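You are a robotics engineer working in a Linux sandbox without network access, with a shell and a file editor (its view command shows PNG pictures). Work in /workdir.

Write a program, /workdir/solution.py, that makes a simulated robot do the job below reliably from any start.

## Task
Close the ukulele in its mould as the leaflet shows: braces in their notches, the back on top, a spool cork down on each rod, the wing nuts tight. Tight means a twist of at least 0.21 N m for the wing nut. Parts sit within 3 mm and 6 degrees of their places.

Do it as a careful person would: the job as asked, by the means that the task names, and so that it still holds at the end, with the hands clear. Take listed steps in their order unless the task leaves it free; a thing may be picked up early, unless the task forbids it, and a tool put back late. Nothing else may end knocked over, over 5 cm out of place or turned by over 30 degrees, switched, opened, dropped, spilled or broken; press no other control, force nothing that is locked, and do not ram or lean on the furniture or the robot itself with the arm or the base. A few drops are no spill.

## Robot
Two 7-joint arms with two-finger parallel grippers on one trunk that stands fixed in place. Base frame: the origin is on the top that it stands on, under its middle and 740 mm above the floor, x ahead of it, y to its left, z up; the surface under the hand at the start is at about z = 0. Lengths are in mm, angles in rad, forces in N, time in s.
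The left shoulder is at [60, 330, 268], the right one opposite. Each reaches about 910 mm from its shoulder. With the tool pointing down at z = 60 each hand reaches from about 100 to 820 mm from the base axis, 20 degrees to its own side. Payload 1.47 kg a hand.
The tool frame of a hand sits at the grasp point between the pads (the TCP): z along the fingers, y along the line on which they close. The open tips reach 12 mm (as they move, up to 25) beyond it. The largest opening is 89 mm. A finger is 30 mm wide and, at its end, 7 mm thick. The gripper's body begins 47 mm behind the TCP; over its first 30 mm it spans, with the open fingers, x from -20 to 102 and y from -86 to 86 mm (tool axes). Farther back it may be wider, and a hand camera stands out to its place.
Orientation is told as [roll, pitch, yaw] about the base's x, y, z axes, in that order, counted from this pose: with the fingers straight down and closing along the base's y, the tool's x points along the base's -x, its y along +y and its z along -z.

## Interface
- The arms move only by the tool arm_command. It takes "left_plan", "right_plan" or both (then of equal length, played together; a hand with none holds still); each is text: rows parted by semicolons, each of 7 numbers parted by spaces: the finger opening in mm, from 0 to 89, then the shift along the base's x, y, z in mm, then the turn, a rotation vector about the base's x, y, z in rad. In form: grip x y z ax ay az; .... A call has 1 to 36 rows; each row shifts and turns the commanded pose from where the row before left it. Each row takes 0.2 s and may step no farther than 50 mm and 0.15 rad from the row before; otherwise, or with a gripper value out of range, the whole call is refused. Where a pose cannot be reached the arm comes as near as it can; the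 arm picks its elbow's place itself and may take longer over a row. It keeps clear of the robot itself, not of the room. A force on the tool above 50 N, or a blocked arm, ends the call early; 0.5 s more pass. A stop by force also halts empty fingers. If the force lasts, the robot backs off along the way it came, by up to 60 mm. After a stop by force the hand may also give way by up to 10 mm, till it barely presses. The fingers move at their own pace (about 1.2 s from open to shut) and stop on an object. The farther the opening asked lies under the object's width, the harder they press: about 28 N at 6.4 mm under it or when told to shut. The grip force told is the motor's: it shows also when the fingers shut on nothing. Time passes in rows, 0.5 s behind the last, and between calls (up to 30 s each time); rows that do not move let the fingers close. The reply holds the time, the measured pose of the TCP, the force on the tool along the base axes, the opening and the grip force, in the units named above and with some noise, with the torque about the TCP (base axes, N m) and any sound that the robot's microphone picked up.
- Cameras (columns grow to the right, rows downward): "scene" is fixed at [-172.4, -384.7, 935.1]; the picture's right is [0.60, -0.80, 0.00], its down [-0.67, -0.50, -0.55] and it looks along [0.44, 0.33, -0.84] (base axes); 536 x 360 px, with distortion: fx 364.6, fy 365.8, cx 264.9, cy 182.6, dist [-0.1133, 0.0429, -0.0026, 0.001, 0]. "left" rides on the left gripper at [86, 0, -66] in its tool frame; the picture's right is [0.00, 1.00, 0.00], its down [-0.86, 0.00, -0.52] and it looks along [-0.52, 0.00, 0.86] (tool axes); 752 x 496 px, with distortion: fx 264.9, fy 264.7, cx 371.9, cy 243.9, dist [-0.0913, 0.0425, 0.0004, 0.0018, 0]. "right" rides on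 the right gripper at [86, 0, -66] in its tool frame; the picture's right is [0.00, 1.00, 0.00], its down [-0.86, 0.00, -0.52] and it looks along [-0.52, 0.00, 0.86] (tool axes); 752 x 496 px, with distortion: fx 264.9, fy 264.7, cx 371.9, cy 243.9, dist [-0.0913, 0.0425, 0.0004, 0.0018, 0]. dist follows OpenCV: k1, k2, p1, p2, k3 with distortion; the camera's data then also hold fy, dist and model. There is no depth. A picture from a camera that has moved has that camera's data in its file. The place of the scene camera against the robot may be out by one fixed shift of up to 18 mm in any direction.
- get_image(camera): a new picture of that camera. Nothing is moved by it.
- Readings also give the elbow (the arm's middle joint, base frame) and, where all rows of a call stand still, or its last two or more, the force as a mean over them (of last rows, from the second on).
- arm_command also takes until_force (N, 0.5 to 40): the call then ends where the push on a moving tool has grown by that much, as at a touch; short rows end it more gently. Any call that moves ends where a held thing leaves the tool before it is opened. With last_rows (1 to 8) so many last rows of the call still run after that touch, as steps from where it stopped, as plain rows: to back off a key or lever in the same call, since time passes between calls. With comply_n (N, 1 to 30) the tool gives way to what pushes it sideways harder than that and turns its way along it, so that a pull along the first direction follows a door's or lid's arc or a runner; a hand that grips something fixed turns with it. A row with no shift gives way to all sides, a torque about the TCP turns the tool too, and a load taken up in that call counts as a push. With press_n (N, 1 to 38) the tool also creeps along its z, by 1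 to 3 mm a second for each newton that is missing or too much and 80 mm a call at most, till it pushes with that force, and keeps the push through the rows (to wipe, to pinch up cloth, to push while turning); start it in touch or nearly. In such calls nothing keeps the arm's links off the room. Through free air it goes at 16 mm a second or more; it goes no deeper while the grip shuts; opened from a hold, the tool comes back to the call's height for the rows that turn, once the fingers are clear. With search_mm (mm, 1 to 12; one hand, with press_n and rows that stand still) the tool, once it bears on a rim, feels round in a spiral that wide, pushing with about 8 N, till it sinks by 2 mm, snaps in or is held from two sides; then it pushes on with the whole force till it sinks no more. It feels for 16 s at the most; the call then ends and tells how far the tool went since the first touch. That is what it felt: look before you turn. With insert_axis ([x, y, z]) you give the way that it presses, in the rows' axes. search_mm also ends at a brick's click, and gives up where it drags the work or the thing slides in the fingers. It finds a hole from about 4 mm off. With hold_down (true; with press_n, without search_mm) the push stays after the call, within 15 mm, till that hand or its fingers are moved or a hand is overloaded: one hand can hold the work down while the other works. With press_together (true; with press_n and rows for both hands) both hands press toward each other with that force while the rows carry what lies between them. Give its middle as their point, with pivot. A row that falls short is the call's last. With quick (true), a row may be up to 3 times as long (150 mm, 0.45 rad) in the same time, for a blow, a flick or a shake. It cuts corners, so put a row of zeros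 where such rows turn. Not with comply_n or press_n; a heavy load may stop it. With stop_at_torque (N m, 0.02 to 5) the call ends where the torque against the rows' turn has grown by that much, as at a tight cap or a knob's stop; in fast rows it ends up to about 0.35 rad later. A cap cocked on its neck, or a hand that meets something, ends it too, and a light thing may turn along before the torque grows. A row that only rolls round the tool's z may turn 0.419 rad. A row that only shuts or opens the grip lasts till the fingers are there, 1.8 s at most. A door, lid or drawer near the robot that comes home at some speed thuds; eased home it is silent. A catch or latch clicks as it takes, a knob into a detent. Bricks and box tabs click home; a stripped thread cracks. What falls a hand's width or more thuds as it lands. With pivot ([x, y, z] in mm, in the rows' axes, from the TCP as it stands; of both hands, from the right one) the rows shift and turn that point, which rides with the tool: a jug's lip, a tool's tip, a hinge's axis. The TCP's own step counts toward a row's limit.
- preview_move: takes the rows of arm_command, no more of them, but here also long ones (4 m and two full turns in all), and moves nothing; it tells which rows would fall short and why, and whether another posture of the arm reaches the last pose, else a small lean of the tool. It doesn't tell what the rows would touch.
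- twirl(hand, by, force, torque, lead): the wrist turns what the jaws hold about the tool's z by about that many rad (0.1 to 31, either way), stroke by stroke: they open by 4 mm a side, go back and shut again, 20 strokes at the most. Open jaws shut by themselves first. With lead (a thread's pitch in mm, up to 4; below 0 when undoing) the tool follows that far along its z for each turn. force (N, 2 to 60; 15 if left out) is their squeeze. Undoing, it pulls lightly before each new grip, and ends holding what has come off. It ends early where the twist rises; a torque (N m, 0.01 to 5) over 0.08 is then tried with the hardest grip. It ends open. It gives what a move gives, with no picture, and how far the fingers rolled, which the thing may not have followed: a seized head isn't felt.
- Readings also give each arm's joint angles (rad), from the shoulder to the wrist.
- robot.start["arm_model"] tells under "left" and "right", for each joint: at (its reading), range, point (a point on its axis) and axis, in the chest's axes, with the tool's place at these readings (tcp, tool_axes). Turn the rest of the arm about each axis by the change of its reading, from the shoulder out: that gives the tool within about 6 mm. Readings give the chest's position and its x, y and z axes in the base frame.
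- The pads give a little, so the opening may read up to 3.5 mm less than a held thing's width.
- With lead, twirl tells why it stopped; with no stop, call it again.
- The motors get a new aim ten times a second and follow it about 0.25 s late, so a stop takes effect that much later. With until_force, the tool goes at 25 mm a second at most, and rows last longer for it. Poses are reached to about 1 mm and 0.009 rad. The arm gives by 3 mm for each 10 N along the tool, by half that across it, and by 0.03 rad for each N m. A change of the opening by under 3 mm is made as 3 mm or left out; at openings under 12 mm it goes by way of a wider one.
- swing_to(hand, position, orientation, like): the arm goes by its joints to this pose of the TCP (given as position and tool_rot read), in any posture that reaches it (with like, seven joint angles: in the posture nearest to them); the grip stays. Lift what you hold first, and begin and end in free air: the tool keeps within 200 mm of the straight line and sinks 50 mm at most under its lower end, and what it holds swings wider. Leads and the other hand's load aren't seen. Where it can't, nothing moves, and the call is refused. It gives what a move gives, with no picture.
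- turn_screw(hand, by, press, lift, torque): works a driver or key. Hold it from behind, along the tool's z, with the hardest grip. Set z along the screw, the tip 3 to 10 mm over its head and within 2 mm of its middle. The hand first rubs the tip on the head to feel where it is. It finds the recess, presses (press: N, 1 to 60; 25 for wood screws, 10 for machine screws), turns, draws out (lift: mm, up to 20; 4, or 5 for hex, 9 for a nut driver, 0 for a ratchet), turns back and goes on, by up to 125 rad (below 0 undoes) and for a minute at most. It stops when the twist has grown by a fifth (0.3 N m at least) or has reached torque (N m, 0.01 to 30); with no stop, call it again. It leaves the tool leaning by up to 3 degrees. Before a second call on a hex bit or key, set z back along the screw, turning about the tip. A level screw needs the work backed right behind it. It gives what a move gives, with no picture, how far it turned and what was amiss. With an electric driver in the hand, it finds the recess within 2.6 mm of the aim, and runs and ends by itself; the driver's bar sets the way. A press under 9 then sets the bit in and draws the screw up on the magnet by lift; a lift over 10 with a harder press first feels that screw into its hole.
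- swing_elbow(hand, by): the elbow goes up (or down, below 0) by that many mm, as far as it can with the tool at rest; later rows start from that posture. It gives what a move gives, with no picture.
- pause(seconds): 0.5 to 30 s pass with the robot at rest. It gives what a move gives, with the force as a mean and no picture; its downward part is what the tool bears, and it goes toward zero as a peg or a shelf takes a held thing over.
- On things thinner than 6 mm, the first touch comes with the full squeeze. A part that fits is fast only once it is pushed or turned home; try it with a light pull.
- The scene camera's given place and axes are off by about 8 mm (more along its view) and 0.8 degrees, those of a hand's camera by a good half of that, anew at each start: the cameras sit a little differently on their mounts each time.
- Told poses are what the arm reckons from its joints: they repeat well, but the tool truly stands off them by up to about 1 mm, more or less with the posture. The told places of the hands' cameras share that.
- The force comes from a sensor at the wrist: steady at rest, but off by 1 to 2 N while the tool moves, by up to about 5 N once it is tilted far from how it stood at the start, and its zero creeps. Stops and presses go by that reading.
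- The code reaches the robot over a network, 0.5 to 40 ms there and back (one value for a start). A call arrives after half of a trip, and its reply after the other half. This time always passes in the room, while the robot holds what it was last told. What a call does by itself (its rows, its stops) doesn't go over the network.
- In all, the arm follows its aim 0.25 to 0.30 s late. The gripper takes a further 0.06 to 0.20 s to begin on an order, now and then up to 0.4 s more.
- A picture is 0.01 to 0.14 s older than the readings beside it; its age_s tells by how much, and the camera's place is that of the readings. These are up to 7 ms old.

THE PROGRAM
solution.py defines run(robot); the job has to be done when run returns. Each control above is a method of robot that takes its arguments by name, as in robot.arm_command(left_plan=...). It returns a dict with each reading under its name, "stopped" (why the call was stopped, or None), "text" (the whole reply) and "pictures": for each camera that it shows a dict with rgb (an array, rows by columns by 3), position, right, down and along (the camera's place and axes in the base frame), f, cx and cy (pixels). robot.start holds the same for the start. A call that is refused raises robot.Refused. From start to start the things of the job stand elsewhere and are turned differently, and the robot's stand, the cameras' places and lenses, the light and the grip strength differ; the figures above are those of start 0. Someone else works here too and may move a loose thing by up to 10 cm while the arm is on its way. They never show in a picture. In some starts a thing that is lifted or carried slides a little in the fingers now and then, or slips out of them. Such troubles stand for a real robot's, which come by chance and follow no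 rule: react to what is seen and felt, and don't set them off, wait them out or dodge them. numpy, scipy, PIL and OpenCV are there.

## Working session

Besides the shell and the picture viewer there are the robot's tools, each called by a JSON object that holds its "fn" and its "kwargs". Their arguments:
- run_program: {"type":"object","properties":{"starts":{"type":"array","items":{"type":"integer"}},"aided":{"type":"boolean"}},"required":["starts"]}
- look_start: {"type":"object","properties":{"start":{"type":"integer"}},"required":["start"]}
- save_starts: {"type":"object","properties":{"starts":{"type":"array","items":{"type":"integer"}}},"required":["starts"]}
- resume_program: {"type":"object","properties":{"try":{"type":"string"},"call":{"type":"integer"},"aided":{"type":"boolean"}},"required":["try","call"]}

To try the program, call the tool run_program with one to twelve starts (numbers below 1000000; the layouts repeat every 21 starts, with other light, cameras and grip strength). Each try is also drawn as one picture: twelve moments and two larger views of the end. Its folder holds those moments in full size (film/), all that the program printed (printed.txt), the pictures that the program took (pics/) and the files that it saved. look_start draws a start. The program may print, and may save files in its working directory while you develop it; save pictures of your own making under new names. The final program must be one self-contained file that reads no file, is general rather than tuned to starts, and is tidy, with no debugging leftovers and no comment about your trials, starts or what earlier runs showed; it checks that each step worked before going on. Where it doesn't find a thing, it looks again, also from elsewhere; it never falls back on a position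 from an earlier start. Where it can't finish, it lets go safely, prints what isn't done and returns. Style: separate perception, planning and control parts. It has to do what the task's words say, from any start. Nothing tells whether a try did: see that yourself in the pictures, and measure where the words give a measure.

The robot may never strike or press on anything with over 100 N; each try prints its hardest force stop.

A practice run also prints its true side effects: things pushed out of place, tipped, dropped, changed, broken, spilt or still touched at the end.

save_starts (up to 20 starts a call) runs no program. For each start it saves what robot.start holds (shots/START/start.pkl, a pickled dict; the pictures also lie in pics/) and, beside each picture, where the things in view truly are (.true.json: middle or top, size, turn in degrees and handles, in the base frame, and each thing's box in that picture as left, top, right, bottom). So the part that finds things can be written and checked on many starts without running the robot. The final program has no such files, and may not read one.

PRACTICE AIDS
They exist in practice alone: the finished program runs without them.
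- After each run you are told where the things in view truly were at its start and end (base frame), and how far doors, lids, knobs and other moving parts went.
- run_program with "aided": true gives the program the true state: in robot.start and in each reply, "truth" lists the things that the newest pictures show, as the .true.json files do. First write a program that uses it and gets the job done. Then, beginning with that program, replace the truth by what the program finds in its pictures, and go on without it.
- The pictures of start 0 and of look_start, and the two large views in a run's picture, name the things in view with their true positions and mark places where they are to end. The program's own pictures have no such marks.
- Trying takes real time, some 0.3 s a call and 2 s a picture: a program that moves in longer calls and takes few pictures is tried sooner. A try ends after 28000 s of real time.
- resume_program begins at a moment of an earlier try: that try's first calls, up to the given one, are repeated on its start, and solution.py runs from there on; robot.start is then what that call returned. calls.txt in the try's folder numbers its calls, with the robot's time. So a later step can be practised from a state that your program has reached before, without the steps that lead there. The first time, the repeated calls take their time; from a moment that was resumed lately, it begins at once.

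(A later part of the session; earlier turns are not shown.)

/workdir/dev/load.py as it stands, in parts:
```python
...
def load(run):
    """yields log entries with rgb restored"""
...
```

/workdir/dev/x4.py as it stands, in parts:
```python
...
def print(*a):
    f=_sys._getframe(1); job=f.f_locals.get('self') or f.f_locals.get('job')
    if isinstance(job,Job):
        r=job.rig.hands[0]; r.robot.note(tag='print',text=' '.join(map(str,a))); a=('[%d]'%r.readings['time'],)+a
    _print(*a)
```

View /workdir/start0/pics/000_scene.png

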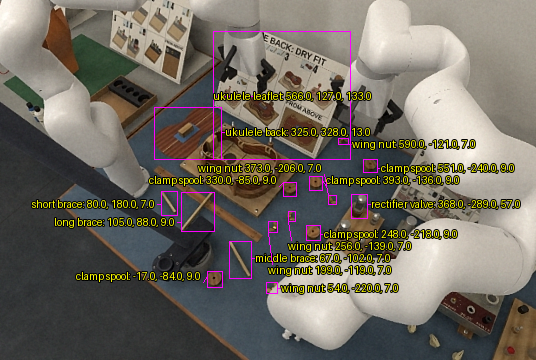

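```bash
cd /workdir; python3 dev/lg.py 015_start42 465 630
```

```text
466.1 r arm 1 g22 d[0. 0. 0.] a0.00  -> [ 493.7 -244.7  120.4] y2.09 o21.6 F[ 0.5 -0.1 -0.5] Tz-0.08 
470.2 r swi  -> [ 497.  -249.9  126.2] y-2.62 o21.6 F[-0.4  0.1 -0.3] Tz0.00 
   look pick 305
471.2 r arm 2 g22 d[ -0.8  -0.2 -48.8] a-0.02  -> [ 495.5 -249.5   76.7] y-2.64 o21.6 F[ 0.2  0.1 -0.2] Tz-0.01 
   look pick 307
473.7 r arm 9 g22 d[  0.8  -0.6 -41.3] a-0.01 until=4 -> [ 496.3 -249.9   35.2] y-2.64 o21.6 F[-0.1  0.1 -0.1] Tz-0.01 
475.0 r arm 1 g0 d[0. 0. 0.] a0.00  -> [ 496.2 -249.8   35.2] y-2.64 o2.8 F[-0.3  0.1 -0.1] Tz-0.01 
476.5 r arm 4 g0 d[ 0.  0. 90.] a0.00  -> [ 496.1 -249.8  125.9] y-2.64 o2.8 F[ 0.   0.2 -0.4] Tz-0.02 
   look pick 311
478.5 r swi  -> [361.9 -53.6 156.3] y-1.18 o2.8 F[-0.3 -0.2 -0.2] Tz-0.02 
480.0 r swi  -> [215.5  35.1 223.1] y0.00 o2.8 F[-0.1 -0.2 -0.2] Tz-0.02 
481.1 r arm 2 g0 d[  1.5  -0.3 -45.8] a0.00  -> [217.6  34.2 176.9] y-0.00 o2.8 F[-0.1 -0.2 -0.5] Tz-0.02 
   look come_over_seat 315
482.3 r arm 2 g0 d[ -0.6   0.6 -38.6] a0.00  -> [216.1  35.1 137.6] y0.01 o2.8 F[-0.1  0.  -0.4] Tz-0.01 
   look come_over_seat 317
484.3 r arm 8 g0 d[ 0.9 -0.3 -9.3] a-0.01 until=3 -> [218.5  35.1 132.1] y-0.00 o2.8 F[0.3 0.1 0.1] Tz-0.04  the force on the tool changed by as much as was asked; the 
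486.7 r arm 9 g0 d[ 0.   0.  -1.3] a-3.14  -> [217.1  35.  131.5] y3.13 o3.2 F[ 0.1 -0.3  2.7] Tz0.02 
487.6 r arm 2 g0 d[0. 0. 0.] a0.00  -> [217.1  34.9 131.5] y3.13 o2.8 F[ 0.3 -0.3  2.5] Tz0.02 
489.0 r arm 4 g0 d[0.  0.  2.5] a0.00  -> [217.1  34.9 131.5] y3.13 o2.8 F[ 1.3  2.7 -4.6] Tz-0.03 
489.8 r arm 1 g0 d[ 0.   0.  -2.5] a0.00  -> [217.1  35.  131.5] y3.14 o2.8 F[-0.4 -0.6  2.2] Tz-0.04 
491.1 r arm 1 g42 d[0. 0. 0.] a0.00  -> [217.3  35.2 130.4] y3.14 o42.0 F[-0.1  0.  -0.3] Tz-0.01 
493.3 r arm 8 g42 d[-0.5 -0.4 -5.1] a3.14  -> [216.1  34.1 125.4] y0.00 o42.0 F[-0.1 -0.1  0. ] Tz-0.02 
494.7 r arm 1 g0 d[0. 0. 0.] a0.00  -> [216.1  35.  126. ] y0.00 o13.6 F[ 0.   2.5 -0.3] Tz-0.01 
497.2 r arm 8 g0 d[ 0.   0.  -0.5] a-3.14 stop_=0.12 -> [217.3  35.  125.4] y3.14 o12.7 F[2.5 1.7 1.7] Tz0.02 
498.6 r arm 1 g42 d[0. 0. 0.] a0.00  -> [216.2  34.2 125.2] y3.14 o42.0 F[-0.2  0.1 -0.3] Tz-0.02 
500.8 r arm 8 g42 d[ 0.6  0.6 -0.4] a3.14  -> [218.1  35.1 124.2] y0.00 o42.0 F[-0.3 -0.1 -0.2] Tz-0.02 
502.5 r arm 1 g0 d[0. 0. 0.] a0.00  -> [218.   34.9 124.1] y-0.00 o12.7 F[ 0.1 -0.3  0.1] Tz-0.04 
504.7 r arm 8 g0 d[ 0.   0.  -0.5] a-3.14 stop_=0.12 -> [217.9  35.1 123.6] y-3.14 o12.7 F[0.  0.2 0. ] Tz0.00 
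506.1 r arm 1 g42 d[0. 0. 0.] a0.00  -> [217.9  35.1 123.5] y-3.14 o42.0 F[-0.1 -0.1 -0.2] Tz-0.01 
508.2 r arm 8 g42 d[-1.1 -0.3  0.8] a3.14  -> [216.8  35.1 124. ] y0.01 o42.0 F[-0.1  0.1  0. ] Tz-0.02 
509.6 r arm 1 g0 d[0. 0. 0.] a0.00  -> [216.9  35.1 124. ] y0.00 o12.7 F[-0.2  0.   0.1] Tz-0.03 
512.1 r arm 8 g0 d[ 0.   0.  -0.5] a-3.14 stop_=0.12 -> [218.7  35.1 123.6] y3.13 o12.7 F[ 4.3  0.4 -0.2] Tz0.01 
513.7 r arm 1 g42 d[0. 0. 0.] a0.00  -> [218.8  35.1 123.6] y3.13 o42.0 F[-0.2  0.  -0.1] Tz-0.01 
515.9 r arm 8 g42 d[-2.  -0.3  0.2] a3.14  -> [215.1  35.5 123.3] y0.00 o42.0 F[-0.2  0.  -0.4] Tz-0.01 
517.5 r arm 1 g0 d[0. 0. 0.] a0.00  -> [215.   35.3 123.1] y-0.00 o12.7 F[-0.1 -1.1 -0.3] Tz-0.02 
520.1 r arm 8 g0 d[ 0.   0.  -0.5] a-3.14 stop_=0.12 -> [219.9  35.  122.7] y3.13 o13.2 F[10.2 -0.1 -0.2] Tz0.01 
521.9 r arm 1 g42 d[0. 0. 0.] a0.00  -> [219.9  35.  122.7] y3.13 o42.0 F[ 0.  -0.1 -0.3] Tz-0.01 
524.1 r arm 8 g42 d[-3.1 -0.2  0.6] a3.14  -> [211.9  35.1 123. ] y0.01 o42.0 F[-0.2  0.2 -0.1] Tz-0.01 
525.4 r arm 1 g0 d[0. 0. 0.] a0.00  -> [212.  35. 123.] y0.01 o12.7 F[-0.5 -0.8 -0.1] Tz0.00 
527.0 r arm 8 g0 d[ 0.   0.  -0.5] a-3.15 stop_=0.12 -> [215.8  40.1 123.1] y-1.24 o12.7 F[-0.9 -1.   0. ] Tz-0.05  the torque grew by the amount asked; the commanded pose is 
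527.7 r arm 1 g0 d[ 0.  0. -0.] a-0.12  -> [216.3  40.3 123.1] y-1.36 o12.7 F[1.3 0.2 0. ] Tz0.02 
528.5 r arm 1 g0 d[ 0.  0. -0.] a-0.12  -> [216.8  40.5 123.1] y-1.48 o12.7 F[ 3.3  1.6 -0.1] Tz0.04 
529.3 r arm 1 g0 d[ 0.  0. -0.] a-0.12  -> [217.5  40.5 123.1] y-1.60 o12.7 F[ 5.4  1.5 -0.1] Tz0.05 
530.0 r arm 1 g0 d[ 0.  0. -0.] a-0.12  -> [217.9  40.7 123.2] y-1.72 o12.7 F[ 5.7  1.  -0.2] Tz0.04 
530.8 r arm 1 g0 d[ 0.  0. -0.] a-0.12  -> [218.6  40.4 123.3] y-1.84 o12.7 F[ 7.9  2.2 -0.3] Tz0.05 
531.6 r arm 1 g0 d[ 0.  0. -0.] a-0.12  -> [219.2  40.2 123.1] y-1.96 o12.7 F[ 7.8  0.6 -0.1] Tz0.00 
532.3 r arm 1 g0 d[ 0.  0. -0.] a-0.12  -> [219.7  40.  123.1] y-2.08 o12.7 F[9.8 2.  0.1] Tz0.07 
533.1 r arm 1 g0 d[ 0.  0. -0.] a-0.12  -> [220.4  39.6 123.3] y-2.20 o12.7 F[10.6  0.2 -0.1] Tz0.07 
533.9 r arm 1 g0 d[ 0.  0. -0.] a-0.12  -> [220.9  39.2 123.4] y-2.32 o12.7 F[11.8 -0.9 -0.4] Tz0.07 
534.6 r arm 1 g0 d[ 0.  0. -0.] a-0.12  -> [221.5  38.9 123.2] y-2.44 o13.2 F[12.3 -1.5 -0.2] Tz0.08 
535.6 r arm 1 g0 d[ 0.  0. -0.] a-0.12  -> [221.8  38.5 123.2] y-2.57 o12.7 F[12.8 -2.5 -0.2] Tz0.03 
536.3 r arm 1 g0 d[ 0.  0. -0.] a-0.12  -> [222.   37.8 123.2] y-2.68 o13.2 F[13.  -3.2  0. ] Tz0.06 
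537.1 r arm 1 g0 d[ 0.  0. -0.] a-0.12  -> [222.3  37.3 123.2] y-2.81 o13.2 F[13.4 -5.4 -0.1] Tz0.07 
537.9 r arm 1 g0 d[ 0.  0. -0.] a-0.12  -> [222.7  36.7 123.2] y-2.93 o13.2 F[13.7 -6.5  0.1] Tz0.07 
538.6 r arm 1 g0 d[ 0.  0. -0.] a-0.12  -> [222.8  36.2 123.2] y-3.04 o13.2 F[14.2 -7.5  0.2] Tz0.07 
539.4 r arm 1 g0 d[ 0.  0. -0.] a-0.12  -> [222.5  35.7 123.2] y3.12 o13.2 F[15.4 -9.2  0.7] Tz0.06 
540.2 r arm 1 g0 d[ 0.  0. -0.] a-0.12  -> [222.5  35.1 123.1] y3.00 o13.2 F[ 13.8 -11.1   2.1] Tz0.07 
540.9 r arm 1 g0 d[ 0.  0. -0.] a-0.12  -> [222.2  34.7 123. ] y2.88 o13.2 F[ 12.9 -10.5   1.8] Tz0.05 
541.7 r arm 1 g0 d[ 0.  0. -0.] a-0.12  -> [221.5  34.6 123.2] y2.76 o13.2 F[ 11.6 -13.2   3.3] Tz0.05 
542.5 r arm 1 g0 d[ 0.  0. -0.] a-0.12  -> [221.1  34.2 123.1] y2.63 o12.7 F[ 10.7 -11.8   2.9] Tz0.04 
543.2 r arm 1 g0 d[ 0.  0. -0.] a-0.12  -> [220.4  33.8 122.7] y2.52 o13.2 F[ 10.3 -12.7   3.8] Tz0.04 
544.1 r arm 1 g0 d[ 0.  0. -0.] a-0.12  -> [219.8  34.2 122.6] y2.40 o12.7 F[  8.8 -12.6   1.4] Tz0.02 
544.8 r arm 1 g0 d[ 0.  0. -0.] a-0.12  -> [219.6  34.  122.5] y2.28 o12.7 F[  8.6 -13.7   2.6] Tz0.03 
545.6 r arm 1 g0 d[ 0.  0. -0.] a-0.12  -> [219.3  33.9 122.4] y2.16 o12.7 F[  8.4 -13.    2.2] Tz0.02 
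546.4 r arm 1 g0 d[ 0.  0. -0.] a-0.12  -> [219.2  33.7 122.3] y2.04 o12.7 F[  5.6 -12.6   2.7] Tz0.03 
547.1 r arm 1 g0 d[ 0.  0. -0.] a-0.12  -> [219.   33.6 122.3] y1.92 o12.7 F[  5.6 -12.4   2.8] Tz0.02 
547.9 r arm 1 g0 d[ 0.  0. -0.] a-0.12  -> [218.8  33.5 122.3] y1.80 o12.7 F[  5.6 -12.8   3.1] Tz0.01 
549.7 r arm 1 g42 d[0. 0. 0.] a0.00  -> [218.8  33.5 122.3] y1.80 o42.0 F[-0.2 -0.1  0. ] Tz-0.02 
552.0 r arm 8 g42 d[-2.   1.3  0.2] a3.14  -> [214.   42.3 123.2] y-1.33 o42.0 F[-0.2 -0.2  0. ] Tz-0.02 
553.2 r arm 1 g0 d[0. 0. 0.] a0.00  -> [215.6  42.6 123.7] y-1.33 o32.3 F[ 3.4  2.2 -0.1] Tz0.03 
553   !! the wing nut is not between the fingers
554.4 r arm 1 g42 d[0. 0. 0.] a0.00  -> [213.9  41.4 123. ] y-1.33 o42.0 F[-0.3  0.  -0.1] Tz-0.02 
556.1 r arm 4 g42 d[ 0.  0. 30.] a0.00 until=15 -> [213.5  41.4 153. ] y-1.33 o42.0 F[-0.2 -0.1 -0.2] Tz-0.02 
556 snap12 wing nut1 [ 248 -134] l c5.7 stand
558.2 l arm 1 g47 d[0. 0. 0.] a0.00  -> [439.9 330.5 397.7] y3.14 o47.2 F[ 0.8 -0.4 -0.2] Tz0.00 
560.9 r swi  -> [ 440.1 -328.4  397.1] y-3.14 o42.0 F[-0.1  0.  -0.1] Tz-0.01 
563.1 l swi  -> [ 263.4 -146.6  115.8] y2.47 o47.2 F[ 0.2 -0.5 -0.2] Tz0.01 
   look pick 378
564.3 l arm 2 g47 d[  0.7   0.2 -48. ] a-0.02  -> [ 264.1 -146.5   67.5] y2.44 o47.2 F[ 0.5 -0.1 -0.5] Tz-0.01 
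   look pick 380
566.8 l arm 9 g47 d[  0.    0.2 -41.7] a0.00 until=4 -> [ 264.7 -146.5   26.1] y2.44 o47.2 F[ 0.6 -0.5 -0.5] Tz0.00 
568.1 l arm 1 g0 d[0. 0. 0.] a0.00  -> [ 264.7 -146.6   26.4] y2.45 o32.8 F[ 0.4 -0.4  0.1] Tz0.00 
569.6 l arm 4 g0 d[ 0.  0. 90.] a0.00  -> [ 263.7 -145.9  115.9] y2.45 o32.8 F[ 0.4 -0.4 -0.5] Tz0.02 
   look pick 384
573.0 l swi  -> [ 500.9 -206.6  120.5] y2.62 o32.8 F[ 0.4 -0.4 -0.8] Tz0.02 
574.3 l arm 3 g0 d[ -0.1   0.3 -74.3] a0.00  -> [ 500.8 -206.7   46. ] y2.61 o32.8 F[ 0.7 -0.2 -0.5] Tz-0.02 
576.9 l arm 11 g0 d[ -0.    0.4 -21.8] a0.00 until=2.5 -> [ 500.5 -206.3   29.5] y2.61 o32.8 F[ 0.7 -0.2  0.1] Tz-0.04  the force on the tool changed by as much as was asked; the 
578.1 l arm 1 g47 d[0. 0. 0.] a0.00  -> [ 500.5 -206.3   29.4] y2.61 o46.8 F[ 0.7 -0.1 -0.3] Tz-0.03 
579.5 l arm 4 g47 d[ 0.3 -0.  90.8] a0.00  -> [ 501.6 -205.7  120. ] y2.62 o46.8 F[ 0.9 -0.2 -0.5] Tz-0.03 
580 snap13 wing nut0 [ 506 -210] r c0.5 seat
581.9 r arm 1 g22 d[0. 0. 0.] a0.00  -> [ 440.  -330.1  397. ] y-3.14 o22.0 F[-0.2 -0.2 -0.1] Tz-0.01 
584.5 l swi  -> [563.7  31.1 523.3] y-2.52 o46.8 F[ 0.3 -0.1 -0.3] Tz0.01 
586.9 l swi  -> [439.8 330.4 397.8] y3.14 o46.8 F[ 0.3 -0.2  0. ] Tz0.00 
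589.1 r swi  -> [ 481.7 -156.6  249.4] y2.32 o22.0 F[-0.3  0.1  0.1] Tz-0.03 
591.1 r swi  -> [ 506.9 -209.8  125.2] y1.05 o22.0 F[-0.1  0.2 -0.1] Tz-0.01 
   look pick 395
592.2 r arm 2 g22 d[ -0.1   0.4 -47.8] a0.01  -> [ 506.1 -209.6   76.9] y1.06 o22.0 F[-0.3 -0.3 -0.3] Tz-0.01 
   look pick 397
594.6 r arm 9 g22 d[  0.2   0.5 -41.5] a0.01 until=4 -> [ 506.7 -209.    36.2] y1.06 o22.0 F[ 0.  -0.1  0. ] Tz-0.02 
596.0 r arm 1 g0 d[0. 0. 0.] a0.00  -> [ 506.4 -209.    35.9] y1.07 o2.8 F[-0.3 -0.1  0. ] Tz-0.02 
597.5 r arm 4 g0 d[ 0.  0. 90.] a0.00  -> [ 506.  -208.8  125.5] y1.07 o2.8 F[-0.1 -0.1 -0.3] Tz-0.02 
   look pick 401
603.1 r swi  -> [215.8  35.5 223.1] y-0.00 o2.8 F[-0.1  0.   0.1] Tz-0.02 
604.1 r arm 2 g0 d[  1.3  -0.7 -44.9] a0.00  -> [217.   34.4 177.5] y0.01 o2.8 F[-0.1 -0.1 -0.1] Tz-0.02 
   look come_over_seat 404
605.1 r arm 2 g0 d[  0.1   0.4 -38.3] a-0.00  -> [218.   34.9 142.2] y-0.00 o2.8 F[ 0.6 -1.6  6.3] Tz0.00 
   look come_over_seat 406
606.2 r arm 10 g0 d[ -0.9  -0.1 -13. ] a0.00 until=3 -> [218.3  35.1 142.2] y-0.00 o2.8 F[ 0.2 -0.2  1.2] Tz-0.02  the force on the tool changed by as much as was asked; the 
607.0 r arm 1 g0 d[0. 0. 6.] a0.00  -> [217.6  34.6 148.4] y-0.00 o2.8 F[-0.2  0.  -0.4] Tz-0.02 
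607.7 r arm 1 g0 d[0. 0. 0.] a0.00  -> [217.7  34.6 148.3] y-0.00 o2.8 F[-0.2  0.  -0.4] Tz-0.02 
609.7 r arm 14 g0 d[  0.4   0.2 -19.1] a0.00 until=3 -> [218.6  35.  142.1] y0.01 o2.8 F[-0.6 -0.1  0.1] Tz-0.01  the force on the tool changed by as much as was asked; the 
610.4 r arm 1 g0 d[0. 0. 6.] a0.00  -> [218.3  34.5 148.5] y0.01 o2.8 F[-0.1 -0.1 -0.3] Tz-0.02 
611.2 r arm 1 g0 d[0. 0. 0.] a0.00  -> [218.2  34.4 148.2] y0.01 o2.8 F[-0.2  0.  -0.3] Tz-0.02 
613.1 r arm 14 g0 d[ -0.6   1.2 -19. ] a-0.00 until=3 -> [217.9  35.8 142.4] y0.01 o2.8 F[ 0.2 -0.1  0.4] Tz-0.02  the force on the tool changed by as much as was asked; the 
613.9 r arm 1 g0 d[0. 0. 6.] a0.00  -> [217.4  35.4 148. ] y0.01 o2.8 F[-0.2 -0.1 -0.4] Tz-0.02 
614.7 r arm 1 g0 d[0. 0. 0.] a0.00  -> [217.4  35.3 147.8] y0.01 o2.8 F[-0.1  0.  -0.4] Tz-0.02 
616.6 r arm 14 g0 d[ -0.8   0.3 -18.6] a-0.00 until=3 -> [217.9  35.4 142.2] y-0.00 o2.8 F[0.2 0.1 0.2] Tz-0.02  the force on the tool changed by as much as was asked; the 
617.3 r arm 1 g0 d[0. 0. 6.] a0.00  -> [217.6  34.9 148.7] y-0.00 o2.8 F[-0.2  0.  -0.4] Tz-0.03 
618.1 r arm 1 g0 d[0. 0. 0.] a0.00  -> [217.7  34.9 148.6] y-0.00 o2.8 F[-0.2 -0.1 -0.4] Tz-0.03 
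620.1 r arm 14 g0 d[ -1.6  -0.1 -19.4] a0.00 until=3 -> [216.9  35.4 142.6] y-0.00 o2.8 F[ 0.1 -0.4  0.7] Tz-0.01  the force on the tool changed by as much as was asked; the 
620.8 r arm 1 g0 d[0. 0. 6.] a0.00  -> [216.5  34.8 148.7] y0.00 o2.8 F[-0.2 -0.3 -0.3] Tz-0.02 
621.6 r arm 1 g0 d[0. 0. 0.] a0.00  -> [216.1  35.2 148.6] y0.00 o2.8 F[-0.3 -0.1 -0.1] Tz-0.02 
623.5 r arm 14 g0 d[  0.5  -1.3 -19.4] a-0.00 until=3 -> [217.2  34.6 142.8] y0.00 o2.8 F[ 0.1 -0.2  0.4] Tz-0.02  the force on the tool changed by as much as was asked; the 
624.3 r arm 1 g0 d[0. 0. 6.] a0.00  -> [217.   34.3 149.1] y0.00 o2.8 F[-0.2 -0.1 -0.3] Tz-0.02 
625.0 r arm 1 g0 d[0. 0. 0.] a0.00  -> [217.   34.2 148.8] y0.00 o2.8 F[-0.2 -0.1 -0.2] Tz-0.02 
627.0 r arm 14 g0 d[  0.6  -0.3 -19.6] a-0.00 until=3 -> [217.6  34.6 142.4] y0.00 o2.8 F[ 0.2 -0.3  0.2] Tz-0.02  the force on the tool changed by as much as was asked; the 
627.8 r arm 1 g0 d[0. 0. 6.] a0.00  -> [217.5  34.5 148.5] y0.00 o2.8 F[-0.2 -0.1 -0.2] Tz-0.02 
628.5 r arm 1 g0 d[0. 0. 0.] a0.00  -> [217.5  34.6 148.3] y0.00 o2.8 F[-0.2 -0.1 -0.2] Tz-0.02 
628   !! the wing nut does not take on its thread
629.7 r arm 2 g0 d[ 0.  0. 15.] a0.00 until=15 -> [217.7  34.4 162.9] y0.00 o2.8 F[-0.1 -0.1 -0.2] Tz-0.02 
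```

```bash
cd /workdir; ls runs/006* runs/007* runs/008* | head -40; grep -n "wing\|nut" runs/015_start42/*.txt | head -20; ls runs/015_start42
```

```text
runs/006_start0:
calls.txt
film
film.png
pics
printed.txt
shots.pkl
solution.py

runs/007_start0:
calls.txt
film
film.png
pics
printed.txt
shots.pkl
solution.py

runs/008_start0:
calls.txt
film
film.png
pics
printed.txt
shots.pkl
solution.py
runs/015_start42/calls.txt:3:3 3.8 s swing_to
runs/015_start42/calls.txt:5:5 5.1 s swing_to
runs/015_start42/calls.txt:7:7 12.5 s swing_to
runs/015_start42/calls.txt:9:9 15.2 s swing_to
runs/015_start42/calls.txt:11:11 17.2 s swing_to
runs/015_start42/calls.txt:13:13 18.9 s swing_to
runs/015_start42/calls.txt:15:15 22.5 s swing_to
runs/015_start42/calls.txt:16:16 26.1 s swing_to
runs/015_start42/calls.txt:18:18 27.6 s swing_to
runs/015_start42/calls.txt:20:20 31.3 s swing_to
runs/015_start42/calls.txt:22:22 33.3 s swing_to
runs/015_start42/calls.txt:23:23 34.6 s swing_to
runs/015_start42/calls.txt:25:25 38.2 s swing_to
runs/015_start42/calls.txt:27:27 40.3 s swing_to
runs/015_start42/calls.txt:28:28 43.6 s swing_to
runs/015_start42/calls.txt:30:30 45.6 s swing_to
runs/015_start42/calls.txt:32:32 52.3 s swing_to
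runs/015_start42/calls.txt:34:34 59.1 s swing_to
runs/015_start42/calls.txt:36:36 65.6 s swing_to
runs/015_start42/calls.txt:38:38 67.3 s swing_to
cal.pkl
calls.txt
film
film.png
log.pkl
pics
printed.txt
solution.py
sums.pkl
```

```bash
cd /workdir; cat > /tmp/a.py <<'E'
import pickle,glob,collections
seen=collections.Counter()
for d in glob.glob('runs/01[456]*'):
    try: L=pickle.load(open(d+'/log.pkl','rb'))
    except Exception as e: print(d,e); continue
    for n,kw,r,t in L:
        if r.get('stopped'): seen[r['stopped']]+=1
        if 'refused' in r: seen['R:'+r['refused']]+=1
for k,v in seen.items(): print(v,k)
L=pickle.load(open('runs/015_start25/log.pkl','rb'))
for n,kw,r,t in L:
    if 549<r.get('time',0)<552: print(n,kw,r['text'])
E
python3 /tmp/a.py; python3 dev/lg.py 015_start42 105 325 | grep -v look
```

```text
16 stopped in row 10 (left hand): the force on the tool changed by as much as was asked; the commanded pose now lies on the row's line, as far along as the tool got
20 stopped in row 11 (right hand): the force on the tool changed by as much as was asked; the commanded pose now lies on the row's line, as far along as the tool got
20 stopped in row 6 (left hand): the force on the tool changed by as much as was asked; the commanded pose now lies on the row's line, as far along as the tool got
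6 stopped in row 15 (left hand): the force on the tool changed by as much as was asked; the commanded pose now lies on the row's line, as far along as the tool got
8 stopped in row 15 (right hand): the force on the tool changed by as much as was asked; the commanded pose now lies on the row's line, as far along as the tool got
45 stopped in row 6 (right hand): the force on the tool changed by as much as was asked; the commanded pose now lies on the row's line, as far along as the tool got
8 stopped in row 5 (right hand): the force on the tool changed by as much as was asked; the commanded pose now lies on the row's line, as far along as the tool got
1 stopped in row 14 (right hand): the force on the tool changed by as much as was asked; the commanded pose now lies on the row's line, as far along as the tool got
18 stopped in row 10 (right hand): the force on the tool changed by as much as was asked; the commanded pose now lies on the row's line, as far along as the tool got
13 stopped in row 8 (left hand): the force on the tool changed by as much as was asked; the commanded pose now lies on the row's line, as far along as the tool got
1 R:row 1 steps farther than a row can; nothing moved
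7 stopped in row 11 (left hand): the force on the tool changed by as much as was asked; the commanded pose now lies on the row's line, as far along as the tool got
9 stopped in row 3 (left hand): the force on the tool changed by as much as was asked; the commanded pose now lies on the row's line, as far along as the tool got
54 stopped in row 7 (left hand): the force on the tool changed by as much as was asked; the commanded pose now lies on the row's line, as far along as the tool got
4 stopped in row 2 (left hand): the force on the tool changed by as much as was asked; the commanded pose now lies on the row's line, as far along as the tool got
11 stopped in row 5 (left hand): the force on the tool changed by as much as was asked; the commanded pose now lies on the row's line, as far along as the tool got
3 stopped in row 4 (left hand): the force on the tool changed by as much as was asked; the commanded pose now lies on the row's line, as far along as the tool got
2 stopped in row 9 (left hand): the force on the tool changed by as much as was asked; the commanded pose now lies on the row's line, as far along as the tool got
96 R:it found no way there; nothing moved
2 stopped in row 14 (left hand): the force on the tool changed by as much as was asked; the commanded pose now lies on the row's line, as far along as the tool got
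89 stopped in row 7 (right hand): the force on the tool changed by as much as was asked; the commanded pose now lies on the row's line, as far along as the tool got
2 stopped in row 4 (right hand): the torque grew by the amount asked; the commanded pose is now the measured one
10 stopped in row 3 (right hand): the force on the tool changed by as much as was asked; the commanded pose now lies on the row's line, as far along as the tool got
23 stopped in row 8 (right hand): the force on the tool changed by as much as was asked; the commanded pose now lies on the row's line, as far along as the tool got
6 stopped in row 2 (right hand): the force on the tool changed by as much as was asked; the commanded pose now lies on the row's line, as far along as the tool got
10 stopped in row 4 (right hand): the force on the tool changed by as much as was asked; the commanded pose now lies on the row's line, as far along as the tool got
12 stopped in row 9 (right hand): the force on the tool changed by as much as was asked; the commanded pose now lies on the row's line, as far along as the tool got
1 stopped in row 16 (left hand): the force on the tool changed by as much as was asked; the commanded pose now lies on the row's line, as far along as the tool got
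swing_to {'hand': 'left', 'position': [428.97332533650365, 219.42443016423064, 222.41906862367705], 'orientation': [5.250268670931035e-07, 1.297608908745751e-05, 1.0476218019754195], 'like': [0.2838387134815926, -0.2742331987291287, 0.00765986967540771, 2.3416712435003464, 0.0022897333397629165, 1.0740803505257652, -1.8043299999999993]} time: 549.1
left_position: [429.3, 219.6, 222.4]
left_tool_rot: [-0.002, 0.0, 1.049]
left_contact_force: [0.0, 0.2, -0.3]
left_ft_torque: [-0.03, 0.0, 0.0]
left_opening: 2.7
left_finger_force: 25.2
left_joint angles: [0.3, -0.276, -0.01, 2.344, -0.002, 1.072, -1.801]
left_elbow: [32.2, 339.0, 564.1]
right_position: [389.0, -140.0, 397.9]
right_tool_rot: [0.002, -0.001, -2.62]
right_contact_force: [-1.2, 0.5, 0.1]
right_ft_torque: [-0.07, -0.17, 0.0]
right_opening: 46.8
right_finger_force: 0.1
right_joint angles: [0.497, -0.302, 0.023, 1.861, 0.005, 1.585, -0.003]
right_elbow: [26.9, -346.9, 562.9]
chest position: [0.1, 0.1, 268.0]
chest axes: [[1.0, 0.0, 0.0], [0.0, 1.0, 0.0], [0.0, 0.0, 1.0]]
arm_command {'left_plan': '0.00000 -0.14666 -0.05805 -23.09364 0.00050 0.00087 -0.00068; 0.00000 -0.14666 -0.05805 -23.09364 0.00050 0.00087 -0.00068'} time: 550.0
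left_position: [428.7, 219.3, 176.4]
left_tool_rot: [-0.004, 0.0, 1.049]
left_contact_force: [0.0, 0.1, -0.1]
left_ft_torque: [-0.01, 0.0, 0.0]
left_opening: 2.7
left_finger_force: 24.8
left_joint angles: [0.302, -0.22, -0.009, 2.429, -0.002, 0.929, -1.798]
left_elbow: [48.1, 334.0, 565.0]
right_position: [389.0, -139.9, 398.0]
right_tool_rot: [0.002, -0.001, -2.62]
right_contact_force: [-1.2, 0.4, 0.2]
right_ft_torque: [-0.06, -0.18, 0.0]
right_opening: 46.8
right_finger_force: 0.0
right_joint angles: [0.497, -0.302, 0.023, 1.861, 0.005, 1.585, -0.003]
right_elbow: [26.9, -346.9, 562.9]
left joints allow a turn about the tool's z of: [1.222, -5.585]
chest position: [0.1, 0.1, 268.0]
chest axes: [[1.0, 0.0, 0.0], [0.0, 1.0, 0.0], [0.0, 0.0, 1.0]]
arm_command {'left_plan': '0.00000 0.15334 0.09195 -19.59364 0.00100 0.00173 -0.00068; 0.00000 0.15334 0.09195 -19.59364 0.00100 0.00173 -0.00068'} time: 551.1
left_position: [430.4, 218.9, 141.0]
left_tool_rot: [0.0, 0.003, 1.045]
left_contact_force: [-1.8, -0.5, 7.5]
left_ft_torque: [-0.06, 0.04, 0.0]
left_opening: 2.7
left_finger_force: 25.0
left_joint angles: [0.302, -0.15, -0.012, 2.473, 0.002, 0.819, -1.808]
left_elbow: [68.0, 328.0, 566.1]
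right_position: [389.0, -140.0, 398.0]
right_tool_rot: [0.002, -0.001, -2.62]
right_contact_force: [-1.1, 0.3, 0.2]
right_ft_torque: [-0.05, -0.17, 0.0]
right_opening: 46.8
right_finger_force: 0.0
right_joint angles: [0.497, -0.302, 0.023, 1.861, 0.005, 1.585, -0.003]
right_elbow: [26.9, -346.9, 562.9]
left joints allow a turn about the tool's z of: [1.222, -4.887]
chest position: [0.1, 0.1, 268.0]
chest axes: [[1.0, 0.0, 0.0001], [0.0, 1.0, 0.0001], [-0.0001, -0.0001, 1.0]]
105.0 r swi  -> [215.3  92.1 207.3] y3.14 o88.8 F[0.1 0.1 0. ] Tz-0.01 
105 snap0 short brace0 [ 78 180] r c1.7 seat
127.4 r arm 1 g24 d[0. 0. 0.] a0.00  -> [215.3  92.1 207.5] y-3.14 o23.7 F[0.  0.  0.1] Tz0.00 
130.9 l swi  -> [ 63.2 212.6 572.4] y1.58 o88.8 F[ 0.5 -0.4 -0.2] Tz-0.04 
132.7 l swi  -> [-165.6  200.5  397.5] y0.53 o88.8 F[ 0.6 -0.2  0. ] Tz-0.02 
138.2 r swi  -> [ 79.1 179.  117. ] y1.26 o23.7 F[-0.2  0.   0. ] Tz0.00 
139.2 r arm 2 g24 d[ -0.4   1.5 -47.6] a0.00  -> [ 78.9 181.5  70. ] y1.26 o23.7 F[-0.1  0.1  0.5] Tz0.00 
141.7 r arm 9 g24 d[  0.5  -1.2 -42.8] a-0.00 until=4 -> [ 79.1 179.5  26.8] y1.26 o23.7 F[-0.3 -0.1  0.2] Tz0.00 
143.1 r arm 1 g0 d[0. 0. 0.] a0.00  -> [ 79.1 179.6  26.9] y1.26 o6.9 F[-0.3 -0.1  0.1] Tz0.00 
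144.5 r arm 4 g0 d[ 0.  0. 90.] a0.00  -> [ 79.  178.7 116.9] y1.26 o6.9 F[-0.2  0.  -0.2] Tz0.00 
147.0 r swi  -> [212.  198.9 163.3] y-0.63 o6.9 F[-0.3  0.   0.1] Tz-0.01 
150.3 r swi  -> [306.5 112.  174.6] y-3.14 o6.9 F[-0.2  0.1  0. ] Tz0.00 
151.2 r arm 2 g0 d[  1.8  -0.3 -32.3] a-0.00  -> [308.4 111.8 142.3] y-3.14 o6.9 F[-0.2 -0.1  0.3] Tz0.00 
152.3 r arm 2 g0 d[ -0.1  -0.1 -39. ] a-0.00  -> [308.1 111.7 103.2] y-3.14 o6.9 F[-0.3 -0.2  0. ] Tz0.00 
155.2 r arm 11 g0 d[  0.2   0.  -22.9] a-0.00 until=5 -> [308.5 112.4  84.8] y-3.14 o6.9 F[ 0.  -0.5  0.6] Tz-0.01  the force on the tool changed by as much as was asked; the 
156.4 r arm 1 g24 d[0. 0. 0.] a0.00  -> [308.5 112.4  84.7] y-3.14 o23.9 F[-0.1 -0.2  0. ] Tz0.00 
157.7 r arm 3 g24 d[-1.  -0.7 90. ] a-0.00  -> [307.  111.  174.7] y-3.14 o23.9 F[ 0.  -0.2 -0.3] Tz0.00 
158 snap1 long brace0 [104  88] r c1.5 seat
159.6 r swi  -> [102.   88.2 122.1] y-3.09 o23.9 F[ 0.  -0.2  0.2] Tz0.00 
160.6 r arm 2 g24 d[ -0.5  -1.3 -48. ] a0.00  -> [102.1  87.7  74.5] y-3.08 o23.9 F[0.  0.1 0.1] Tz0.01 
163.1 r arm 9 g24 d[ -0.7  -0.9 -43.1] a-0.00 until=4 -> [101.8  86.6  30.9] y-3.08 o23.9 F[-0.3 -0.1  0.1] Tz0.00 
164.4 r arm 1 g0 d[0. 0. 0.] a0.00  -> [101.8  86.5  30.8] y-3.08 o6.9 F[-0.2 -0.1  0.1] Tz0.00 
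165.9 r arm 4 g0 d[ 0.  0. 90.] a0.00  -> [101.4  86.5 121.4] y-3.08 o6.9 F[-0.1 -0.2 -0.1] Tz0.00 
168.0 r swi  -> [304.9  31.5 175.6] y-3.14 o6.9 F[-0.2  0.   0.1] Tz0.01 
169.7 r arm 2 g0 d[  2.1  -1.1 -31.4] a0.00  -> [307.6  29.3 145.1] y-3.14 o6.9 F[-0.3 -0.2  0.1] Tz0.01 
170.8 r arm 2 g0 d[ -0.6   1.1 -39.9] a-0.00  -> [307.5  31.1 105.9] y-3.14 o6.9 F[-0.3  0.1  0.2] Tz0.01 
173.8 r arm 11 g0 d[ -0.5  -0.7 -23.7] a-0.00 until=5 -> [307.2  30.4  84.7] y3.14 o6.9 F[-0.6 -0.7  1.2] Tz-0.03  the force on the tool changed by as much as was asked; the 
175.0 r arm 1 g24 d[0. 0. 0.] a0.00  -> [307.3  30.4  84.7] y3.14 o23.9 F[-0.1 -0.1  0.1] Tz0.01 
176.4 r arm 4 g24 d[-0.5  0.  92. ] a0.00  -> [306.2  30.6 176.7] y3.14 o23.9 F[-0.1 -0.3 -0.1] Tz0.00 
176 snap2 middle brace0 [  65 -101] l c3.3 seat
178.6 l arm 1 g24 d[0. 0. 0.] a0.00  -> [-165.1  199.8  398.1] y0.53 o24.4 F[ 0.4 -0.4 -0.2] Tz0.00 
182.9 r swi  -> [381.7  17.  662. ] y2.71 o23.9 F[-0.5  0.1  0.2] Tz-0.06 
186.0 r swi  -> [ 304.7 -160.1  692. ] y-2.09 o23.9 F[-1.1  0.   0.2] Tz-0.11 
189.1 r swi  -> [-182.1 -287.8  811.6] y-1.02 o23.9 F[-0.6  0.  -0.2] Tz0.00 
191.2 r swi  -> [-268.9 -140.4  398.9] y-0.52 o23.9 F[-0.2 -0.1 -0.2] Tz0.02 
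195.6 l swi  -> [216.7 233.3 849.1] y2.47 o24.4 F[ 0.7 -1.3 -0.1] Tz-0.15 
197.6 l swi  -> [155.8 130.8 264.9] y1.75 o24.4 F[-0.1 -0.3  0. ] Tz-0.05 
199.6 l swi  -> [  64.8 -100.   120.2] y1.15 o24.4 F[ 0.  -0.6 -0.3] Tz0.00 
200.6 l arm 2 g24 d[  0.7  -0.1 -47.4] a0.00  -> [ 65.  -99.9  72.7] y1.15 o24.4 F[-0.1 -0.7 -0.1] Tz0.01 
203.1 l arm 9 g24 d[ -0.9   0.6 -41.8] a0.01 until=4 -> [ 64.9 -99.9  31.1] y1.18 o24.4 F[ 0.1 -0.2  0.1] Tz0.00 
204.4 l arm 1 g0 d[0. 0. 0.] a0.00  -> [  64.9 -100.    31.2] y1.18 o7.1 F[ 0.  -0.2  0.5] Tz0.00 
205.9 l arm 4 g0 d[ 0.  0. 90.] a0.00  -> [ 65.1 -99.8 121. ] y1.18 o7.1 F[ 0.4 -0.1 -0.2] Tz0.01 
207.5 l swi  -> [270.8 -27.1 181.6] y2.16 o7.1 F[ 0.1 -0.1  0. ] Tz0.00 
209.7 l swi  -> [305.  164.3 177.5] y-3.14 o7.1 F[ 0.1 -0.7  0. ] Tz-0.04 
210.6 l arm 2 g0 d[  0.4   0.7 -31.4] a0.00  -> [305.9 165.6 146.8] y-3.14 o7.1 F[ 0.2 -0.2 -0.5] Tz-0.02 
211.7 l arm 2 g0 d[ -0.5  -0.6 -39.7] a0.00  -> [305.2 164.8 106.6] y3.14 o7.1 F[-0.1 -0.1 -0.3] Tz-0.01 
213.6 l arm 11 g0 d[  0.2   0.2 -22.5] a0.00 until=5 -> [305.6 164.7  99.4] y3.14 o7.1 F[ 0.4 -0.4 -0.4] Tz-0.02  the force on the tool changed by as much as was asked; the 
215.2 l arm 1 g0 d[-0.2  0.3  5.7] a0.00  -> [305.5 166.3 105.4] y3.14 o7.1 F[ 0.1 -0.4 -0.3] Tz-0.03 
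216.7 l arm 10 g0 d[  0.7  -1.3 -21.3] a0.00 until=5 -> [306.1 164.2  98.8] y-3.13 o6.9 F[ 0.3 -0.4  0.4] Tz-0.04  the force on the tool changed by as much as was asked; the 
217.5 l arm 1 g0 d[0.1 0.8 6.3] a-0.01  -> [306.4 165.6 104.9] y3.14 o6.9 F[ 0.2 -0.2 -0.5] Tz-0.01 
219.1 l arm 10 g0 d[ -0.6   0.1 -20.8] a0.00 until=5 -> [305.5 164.9  99. ] y3.14 o6.9 F[ 0.3 -0.2  0.3] Tz-0.03  the force on the tool changed by as much as was asked; the 
219.9 l arm 1 g0 d[0.3 0.8 6.1] a0.00  -> [306.  166.2 105.4] y3.14 o6.9 F[ 0.4 -0.2  0. ] Tz-0.03 
221.6 l arm 10 g0 d[ -1.   -0.5 -21.3] a0.00 until=5 -> [304.8 165.3  98.5] y-3.13 o6.9 F[ 0.5 -0.3 -0.5] Tz-0.02  the force on the tool changed by as much as was asked; the 
222.4 l arm 1 g0 d[0.2 0.4 6.6] a-0.01  -> [305.  165.9 105.5] y3.14 o7.1 F[ 0.1 -0.2 -0.3] Tz-0.03 
224.1 l arm 10 g0 d[ -0.4  -0.9 -21.4] a0.00 until=5 -> [304.3 164.5  97.1] y-3.14 o6.9 F[ 0.  -0.2  0.3] Tz-0.02  the force on the tool changed by as much as was asked; the 
224.8 l arm 1 g0 d[0.3 0.5 8. ] a-0.00  -> [305.  165.5 105.1] y3.14 o6.9 F[ 0.5 -0.6 -0.1] Tz-0.04 
226.6 l arm 10 g0 d[  0.   -1.2 -21. ] a0.00 until=5 -> [305.2 164.5  96.9] y-3.14 o6.9 F[0.7 0.  0.3] Tz-0.01  the force on the tool changed by as much as was asked; the 
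227.4 l arm 1 g0 d[-0.2 -0.2  8.2] a0.00  -> [304.4 164.6 105. ] y3.14 o7.1 F[ 0.5 -0.5 -0.2] Tz-0.04 
229.2 l arm 10 g0 d[  1.4  -0.3 -20.9] a0.00 until=5 -> [306.1 164.2  96.5] y-3.14 o7.1 F[0.6 0.1 0.9] Tz0.04  the force on the tool changed by as much as was asked; the 
230.0 l arm 1 g0 d[-0.3  0.1  8.6] a-0.00  -> [305.7 164.5 105.5] y-3.14 o7.1 F[ 0.3 -0.5 -0.3] Tz-0.03 
232.3 l arm 10 g0 d[  1.3   0.5 -21.4] a-0.00 until=5 -> [307.  164.6  90.9] y3.14 o6.9 F[ 0.3 -0.2  0. ] Tz-0.01  the force on the tool changed by as much as was asked; the 
233.1 l arm 1 g0 d[ 0.   0.4 14.2] a0.01  -> [306.8 165.4 104.9] y-3.14 o6.9 F[ 0.6 -0.1  0. ] Tz-0.02 
235.8 l arm 10 g0 d[ -0.1   0.5 -20.8] a-0.00 until=5 -> [307.2 165.3  88.3] y-3.14 o6.9 F[ 0.5 -0.5 -0.4] Tz-0.04  the force on the tool changed by as much as was asked; the 
237.0 l arm 1 g24 d[0. 0. 0.] a0.00  -> [307.2 165.3  88.2] y-3.13 o23.9 F[ 0.3 -0.1 -0.3] Tz-0.02 
238.2 l arm 3 g24 d[-2.1 -0.3 89.8] a-0.00  -> [304.3 165.  178.8] y3.14 o23.9 F[ 0.1 -0.2  0. ] Tz-0.02 
238 snap3 back0 [324 328] l c1.7 seat
239.7 l arm 1 g44 d[0. 0. 0.] a0.00  -> [304.4 165.1 178.4] y3.14 o44.0 F[0.4 0.  0. ] Tz-0.01 
241.0 l swi  -> [315.7 328.1 121.9] y3.08 o44.0 F[ 0.7 -0.8 -0.3] Tz-0.01 
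242.1 l arm 2 g44 d[  0.6   0.4 -46.6] a0.00  -> [315.7 328.7  75.6] y3.08 o44.0 F[ 0.5 -0.5 -0.1] Tz-0.01 
244.5 l arm 9 g44 d[  0.7  -0.2 -42.5] a0.00 until=4 -> [316.7 327.9  33.1] y3.08 o44.0 F[ 0.4  0.  -0.3] Tz-0.02 
245.9 l arm 1 g0 d[0. 0. 0.] a0.00  -> [316.7 327.9  33.1] y3.08 o22.0 F[ 0.5  0.1 -0.2] Tz-0.01 
247.3 l arm 4 g0 d[ 0.  0. 90.] a0.00  -> [316.6 327.7 123.6] y3.08 o22.0 F[ 0.5 -0.1 -0.3] Tz-0.01 
250.9 l swi  -> [306.2  81.8 193.1] y-1.57 o22.0 F[ 0.5  0.  -0.9] Tz-0.01 
251.6 l arm 1 g0 d[  0.3   0.5 -17.8] a0.00  -> [307.1  82.8 175.2] y-1.56 o22.0 F[ 0.3 -0.4 -0.2] Tz0.00 
252.7 l arm 2 g0 d[ -0.6  -0.5 -38.9] a-0.01  -> [306.4  81.8 135.7] y-1.57 o22.0 F[ 0.3  0.1 -0.6] Tz-0.01 
256.6 l arm 15 g0 d[  0.1   0.5 -36.4] a0.00 until=5 -> [306.1  81.8 103. ] y-1.57 o22.0 F[ 0.1 -0.1  0.5] Tz-0.05  the force on the tool changed by as much as was asked; the 
257.7 l arm 1 g44 d[0. 0. 0.] a0.00  -> [306.1  81.8 103. ] y-1.57 o44.0 F[ 0.4 -0.3 -0.3] Tz-0.01 
259.2 l arm 4 g44 d[ 0.4  0.1 90.2] a0.00  -> [306.8  82.4 193.5] y-1.56 o44.0 F[ 0.4  0.  -0.1] Tz-0.01 
259 snap4 spool0 [ 391 -136] l c0.7 seat
260.9 l arm 1 g55 d[0. 0. 0.] a0.00  -> [306.8  82.2 193.3] y-1.56 o55.2 F[0.2 0.1 0. ] Tz-0.02 
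264.1 l swi  -> [ 391.2 -136.1  117.6] y2.30 o55.2 F[ 0.1  0.1 -0.2] Tz-0.01 
265.2 l arm 2 g55 d[  0.6   0.1 -47.2] a-0.03  -> [ 391.7 -136.6   71.4] y2.27 o55.2 F[ 0.1  0.4 -0.3] Tz0.00 
267.6 l arm 9 g55 d[  0.2   0.5 -43. ] a0.00 until=4 -> [ 391.3 -136.2   27.3] y2.27 o55.2 F[ 0.  -0.2  0.1] Tz0.00 
269.0 l arm 1 g0 d[0. 0. 0.] a0.00  -> [ 391.5 -136.    27.8] y2.27 o36.4 F[-0.1 -0.1 -0.3] Tz-0.02 
270.4 l arm 4 g0 d[ 0.  0. 90.] a0.00  -> [ 391.6 -135.6  117.7] y2.27 o36.4 F[ 0.2 -0.3 -0.3] Tz-0.01 
272.4 l swi  -> [379.1 169.1 190.7] y-2.62 o36.4 F[ 0.3 -0.3 -0.2] Tz-0.01 
273.2 l arm 1 g0 d[ -0.6  -0.5 -21.6] a-0.00  -> [378.1 168.1 169.4] y-2.62 o36.4 F[ 0.  -0.1 -0.6] Tz-0.01 
274.2 l arm 2 g0 d[  0.4   0.5 -39.3] a-0.00  -> [377.7 169.1 129.8] y-2.62 o36.4 F[ 0.3 -0.1 -0.3] Tz-0.01 
275.9 l arm 15 g0 d[  0.8  -0.5 -33.7] a0.00 until=5 -> [379.4 168.3 124.2] y-2.62 o36.4 F[ 0.3 -0.4  0. ] Tz-0.02  the force on the tool changed by as much as was asked; the 
276.7 l arm 1 g0 d[-0.9  0.3  3.9] a-0.00  -> [378.7 169.  128.3] y-2.62 o36.4 F[ 0.2 -0.3 -0.3] Tz-0.01 
278.0 l arm 14 g0 d[  0.6  -0.4 -32.2] a0.00 until=5 -> [379.  168.2 123.9] y-2.62 o36.4 F[-0.7 -0.3  0.3] Tz-0.02  the force on the tool changed by as much as was asked; the 
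278.8 l arm 1 g0 d[0.3 0.4 4.2] a0.00  -> [379.5 169.2 128.6] y-2.62 o36.4 F[ 0.4 -0.2 -0.1] Tz-0.02 
280.3 l arm 14 g0 d[ -0.6   0.1 -32.5] a0.00 until=5 -> [379.1 168.6 124.2] y-2.62 o36.4 F[-0.5 -0.2  0.5] Tz-0.02  the force on the tool changed by as much as was asked; the 
281.0 l arm 1 g0 d[-0.2  0.7  3.9] a0.00  -> [378.6 169.5 127.5] y-2.62 o36.4 F[ 0.3 -0.2 -0.6] Tz-0.01 
282.6 l arm 14 g0 d[ -0.5  -0.2 -31.4] a0.00 until=5 -> [378.2 168.3 123.7] y-2.62 o36.4 F[ 0.5 -2.3  0.2] Tz-0.02  the force on the tool changed by as much as was asked; the 
283.4 l arm 1 g0 d[-0.1  1.   4.4] a0.00  -> [377.7 170.6 127.8] y-2.62 o36.4 F[ 0.   0.1 -0.3] Tz-0.01 
285.0 l arm 14 g0 d[ -0.   -2.  -31.7] a-0.00 until=5 -> [378.2 168.  123.5] y-2.62 o36.4 F[ 0.5 -1.1 -0.1] Tz-0.02  the force on the tool changed by as much as was asked; the 
285.8 l arm 1 g0 d[-0.5  0.6  4.6] a0.00  -> [377.2 169.2 127.2] y-2.62 o36.0 F[ 0.  -0.2 -0.2] Tz-0.01 
287.4 l arm 14 g0 d[  0.9  -1.3 -31.1] a0.00 until=5 -> [378.4 167.6 123.2] y-2.62 o36.0 F[-0.2 -0.6  0.3] Tz-0.02  the force on the tool changed by as much as was asked; the 
288.1 l arm 1 g0 d[-0.3  0.3  4.9] a0.00  -> [378.6 167.7 128.6] y-2.62 o36.0 F[ 0.4  0.  -0.3] Tz-0.02 
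291.5 l arm 14 g0 d[  0.3   0.2 -32.5] a0.00 until=5 -> [378.  167.6 100. ] y-2.61 o36.0 F[ 0.5 -0.7  0.6] Tz0.00  the force on the tool changed by as much as was asked; the 
292.6 l arm 1 g55 d[0. 0. 0.] a0.00  -> [378.  167.6 100. ] y-2.61 o55.2 F[ 0.1 -0.1  0.1] Tz-0.02 
294.1 l arm 4 g55 d[ 0.7  1.2 91.1] a-0.01  -> [379.  169.2 191.8] y-2.62 o55.2 F[ 0.4 -0.7 -0.2] Tz-0.03 
294 snap5 spool0 [ 550 -240] r c1.3 seat
296.3 r arm 1 g55 d[0. 0. 0.] a0.00  -> [-269.4 -140.4  397.3] y-0.52 o54.7 F[-0.2 -0.1 -0.1] Tz0.00 
300.2 r swi  -> [ 189.4 -237.7  850.4] y-2.05 o54.7 F[-1.1  0.3  0.2] Tz-0.13 
302.1 r swi  -> [ 476.1 -187.3  610.5] y-1.69 o54.7 F[-0.6  0.1  0.3] Tz-0.08 
304.0 r swi  -> [ 549.5 -240.1  118.3] y-1.45 o54.7 F[-0.1  0.   0. ] Tz0.00 
305.0 r arm 2 g55 d[  0.7  -0.7 -48. ] a0.03  -> [ 550.3 -241.4   69.9] y-1.42 o54.7 F[-0.3  0.   0.2] Tz0.00 
307.5 r arm 9 g55 d[ -0.2   0.7 -41.6] a0.00 until=4 -> [ 550.2 -240.4   28.6] y-1.41 o54.7 F[-0.1  0.1 -0.1] Tz0.00 
309.4 r arm 1 g0 d[0. 0. 0.] a0.00  -> [ 550.3 -240.3   28.8] y-1.41 o36.4 F[-0.1  0.   0.1] Tz-0.01 
310.8 r arm 4 g0 d[ 0.  0. 90.] a0.00  -> [ 549.6 -240.4  118.7] y-1.41 o36.4 F[ 0.1  0.2 -0.5] Tz0.00 
312.9 l swi  -> [319.6 330.5 397.7] y-3.14 o55.2 F[-0.1 -0.2 -0.3] Tz-0.01 
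314.5 r swi  -> [428.2 -92.  158.9] y-1.50 o36.4 F[ 0.  -0.2 -0.2] Tz0.00 
317.2 r swi  -> [215.1  35.3 191.2] y-2.61 o36.4 F[ 0.1  0.  -0.2] Tz0.00 
317.9 r arm 1 g0 d[  1.9  -0.4 -20.8] a-0.00  -> [217.5  34.5 170.5] y-2.62 o36.4 F[-0.1 -0.2  0. ] Tz0.01 
319.0 r arm 2 g0 d[ -0.5   0.4 -39.1] a0.01  -> [217.3  35.3 131.6] y-2.62 o36.4 F[ 0.   0.  -0.1] Tz0.00 
322.6 r arm 15 g0 d[ -0.3  -0.4 -34.2] a-0.00 until=5 -> [217.   34.9 101.3] y-2.62 o36.0 F[-0.2 -0.1  0.6] Tz0.00  the force on the tool changed by as much as was asked; the 
323.8 r arm 1 g55 d[0. 0. 0.] a0.00  -> [217.   34.9 101.3] y-2.62 o54.5 F[-0.1  0.   0. ] Tz0.00 
```

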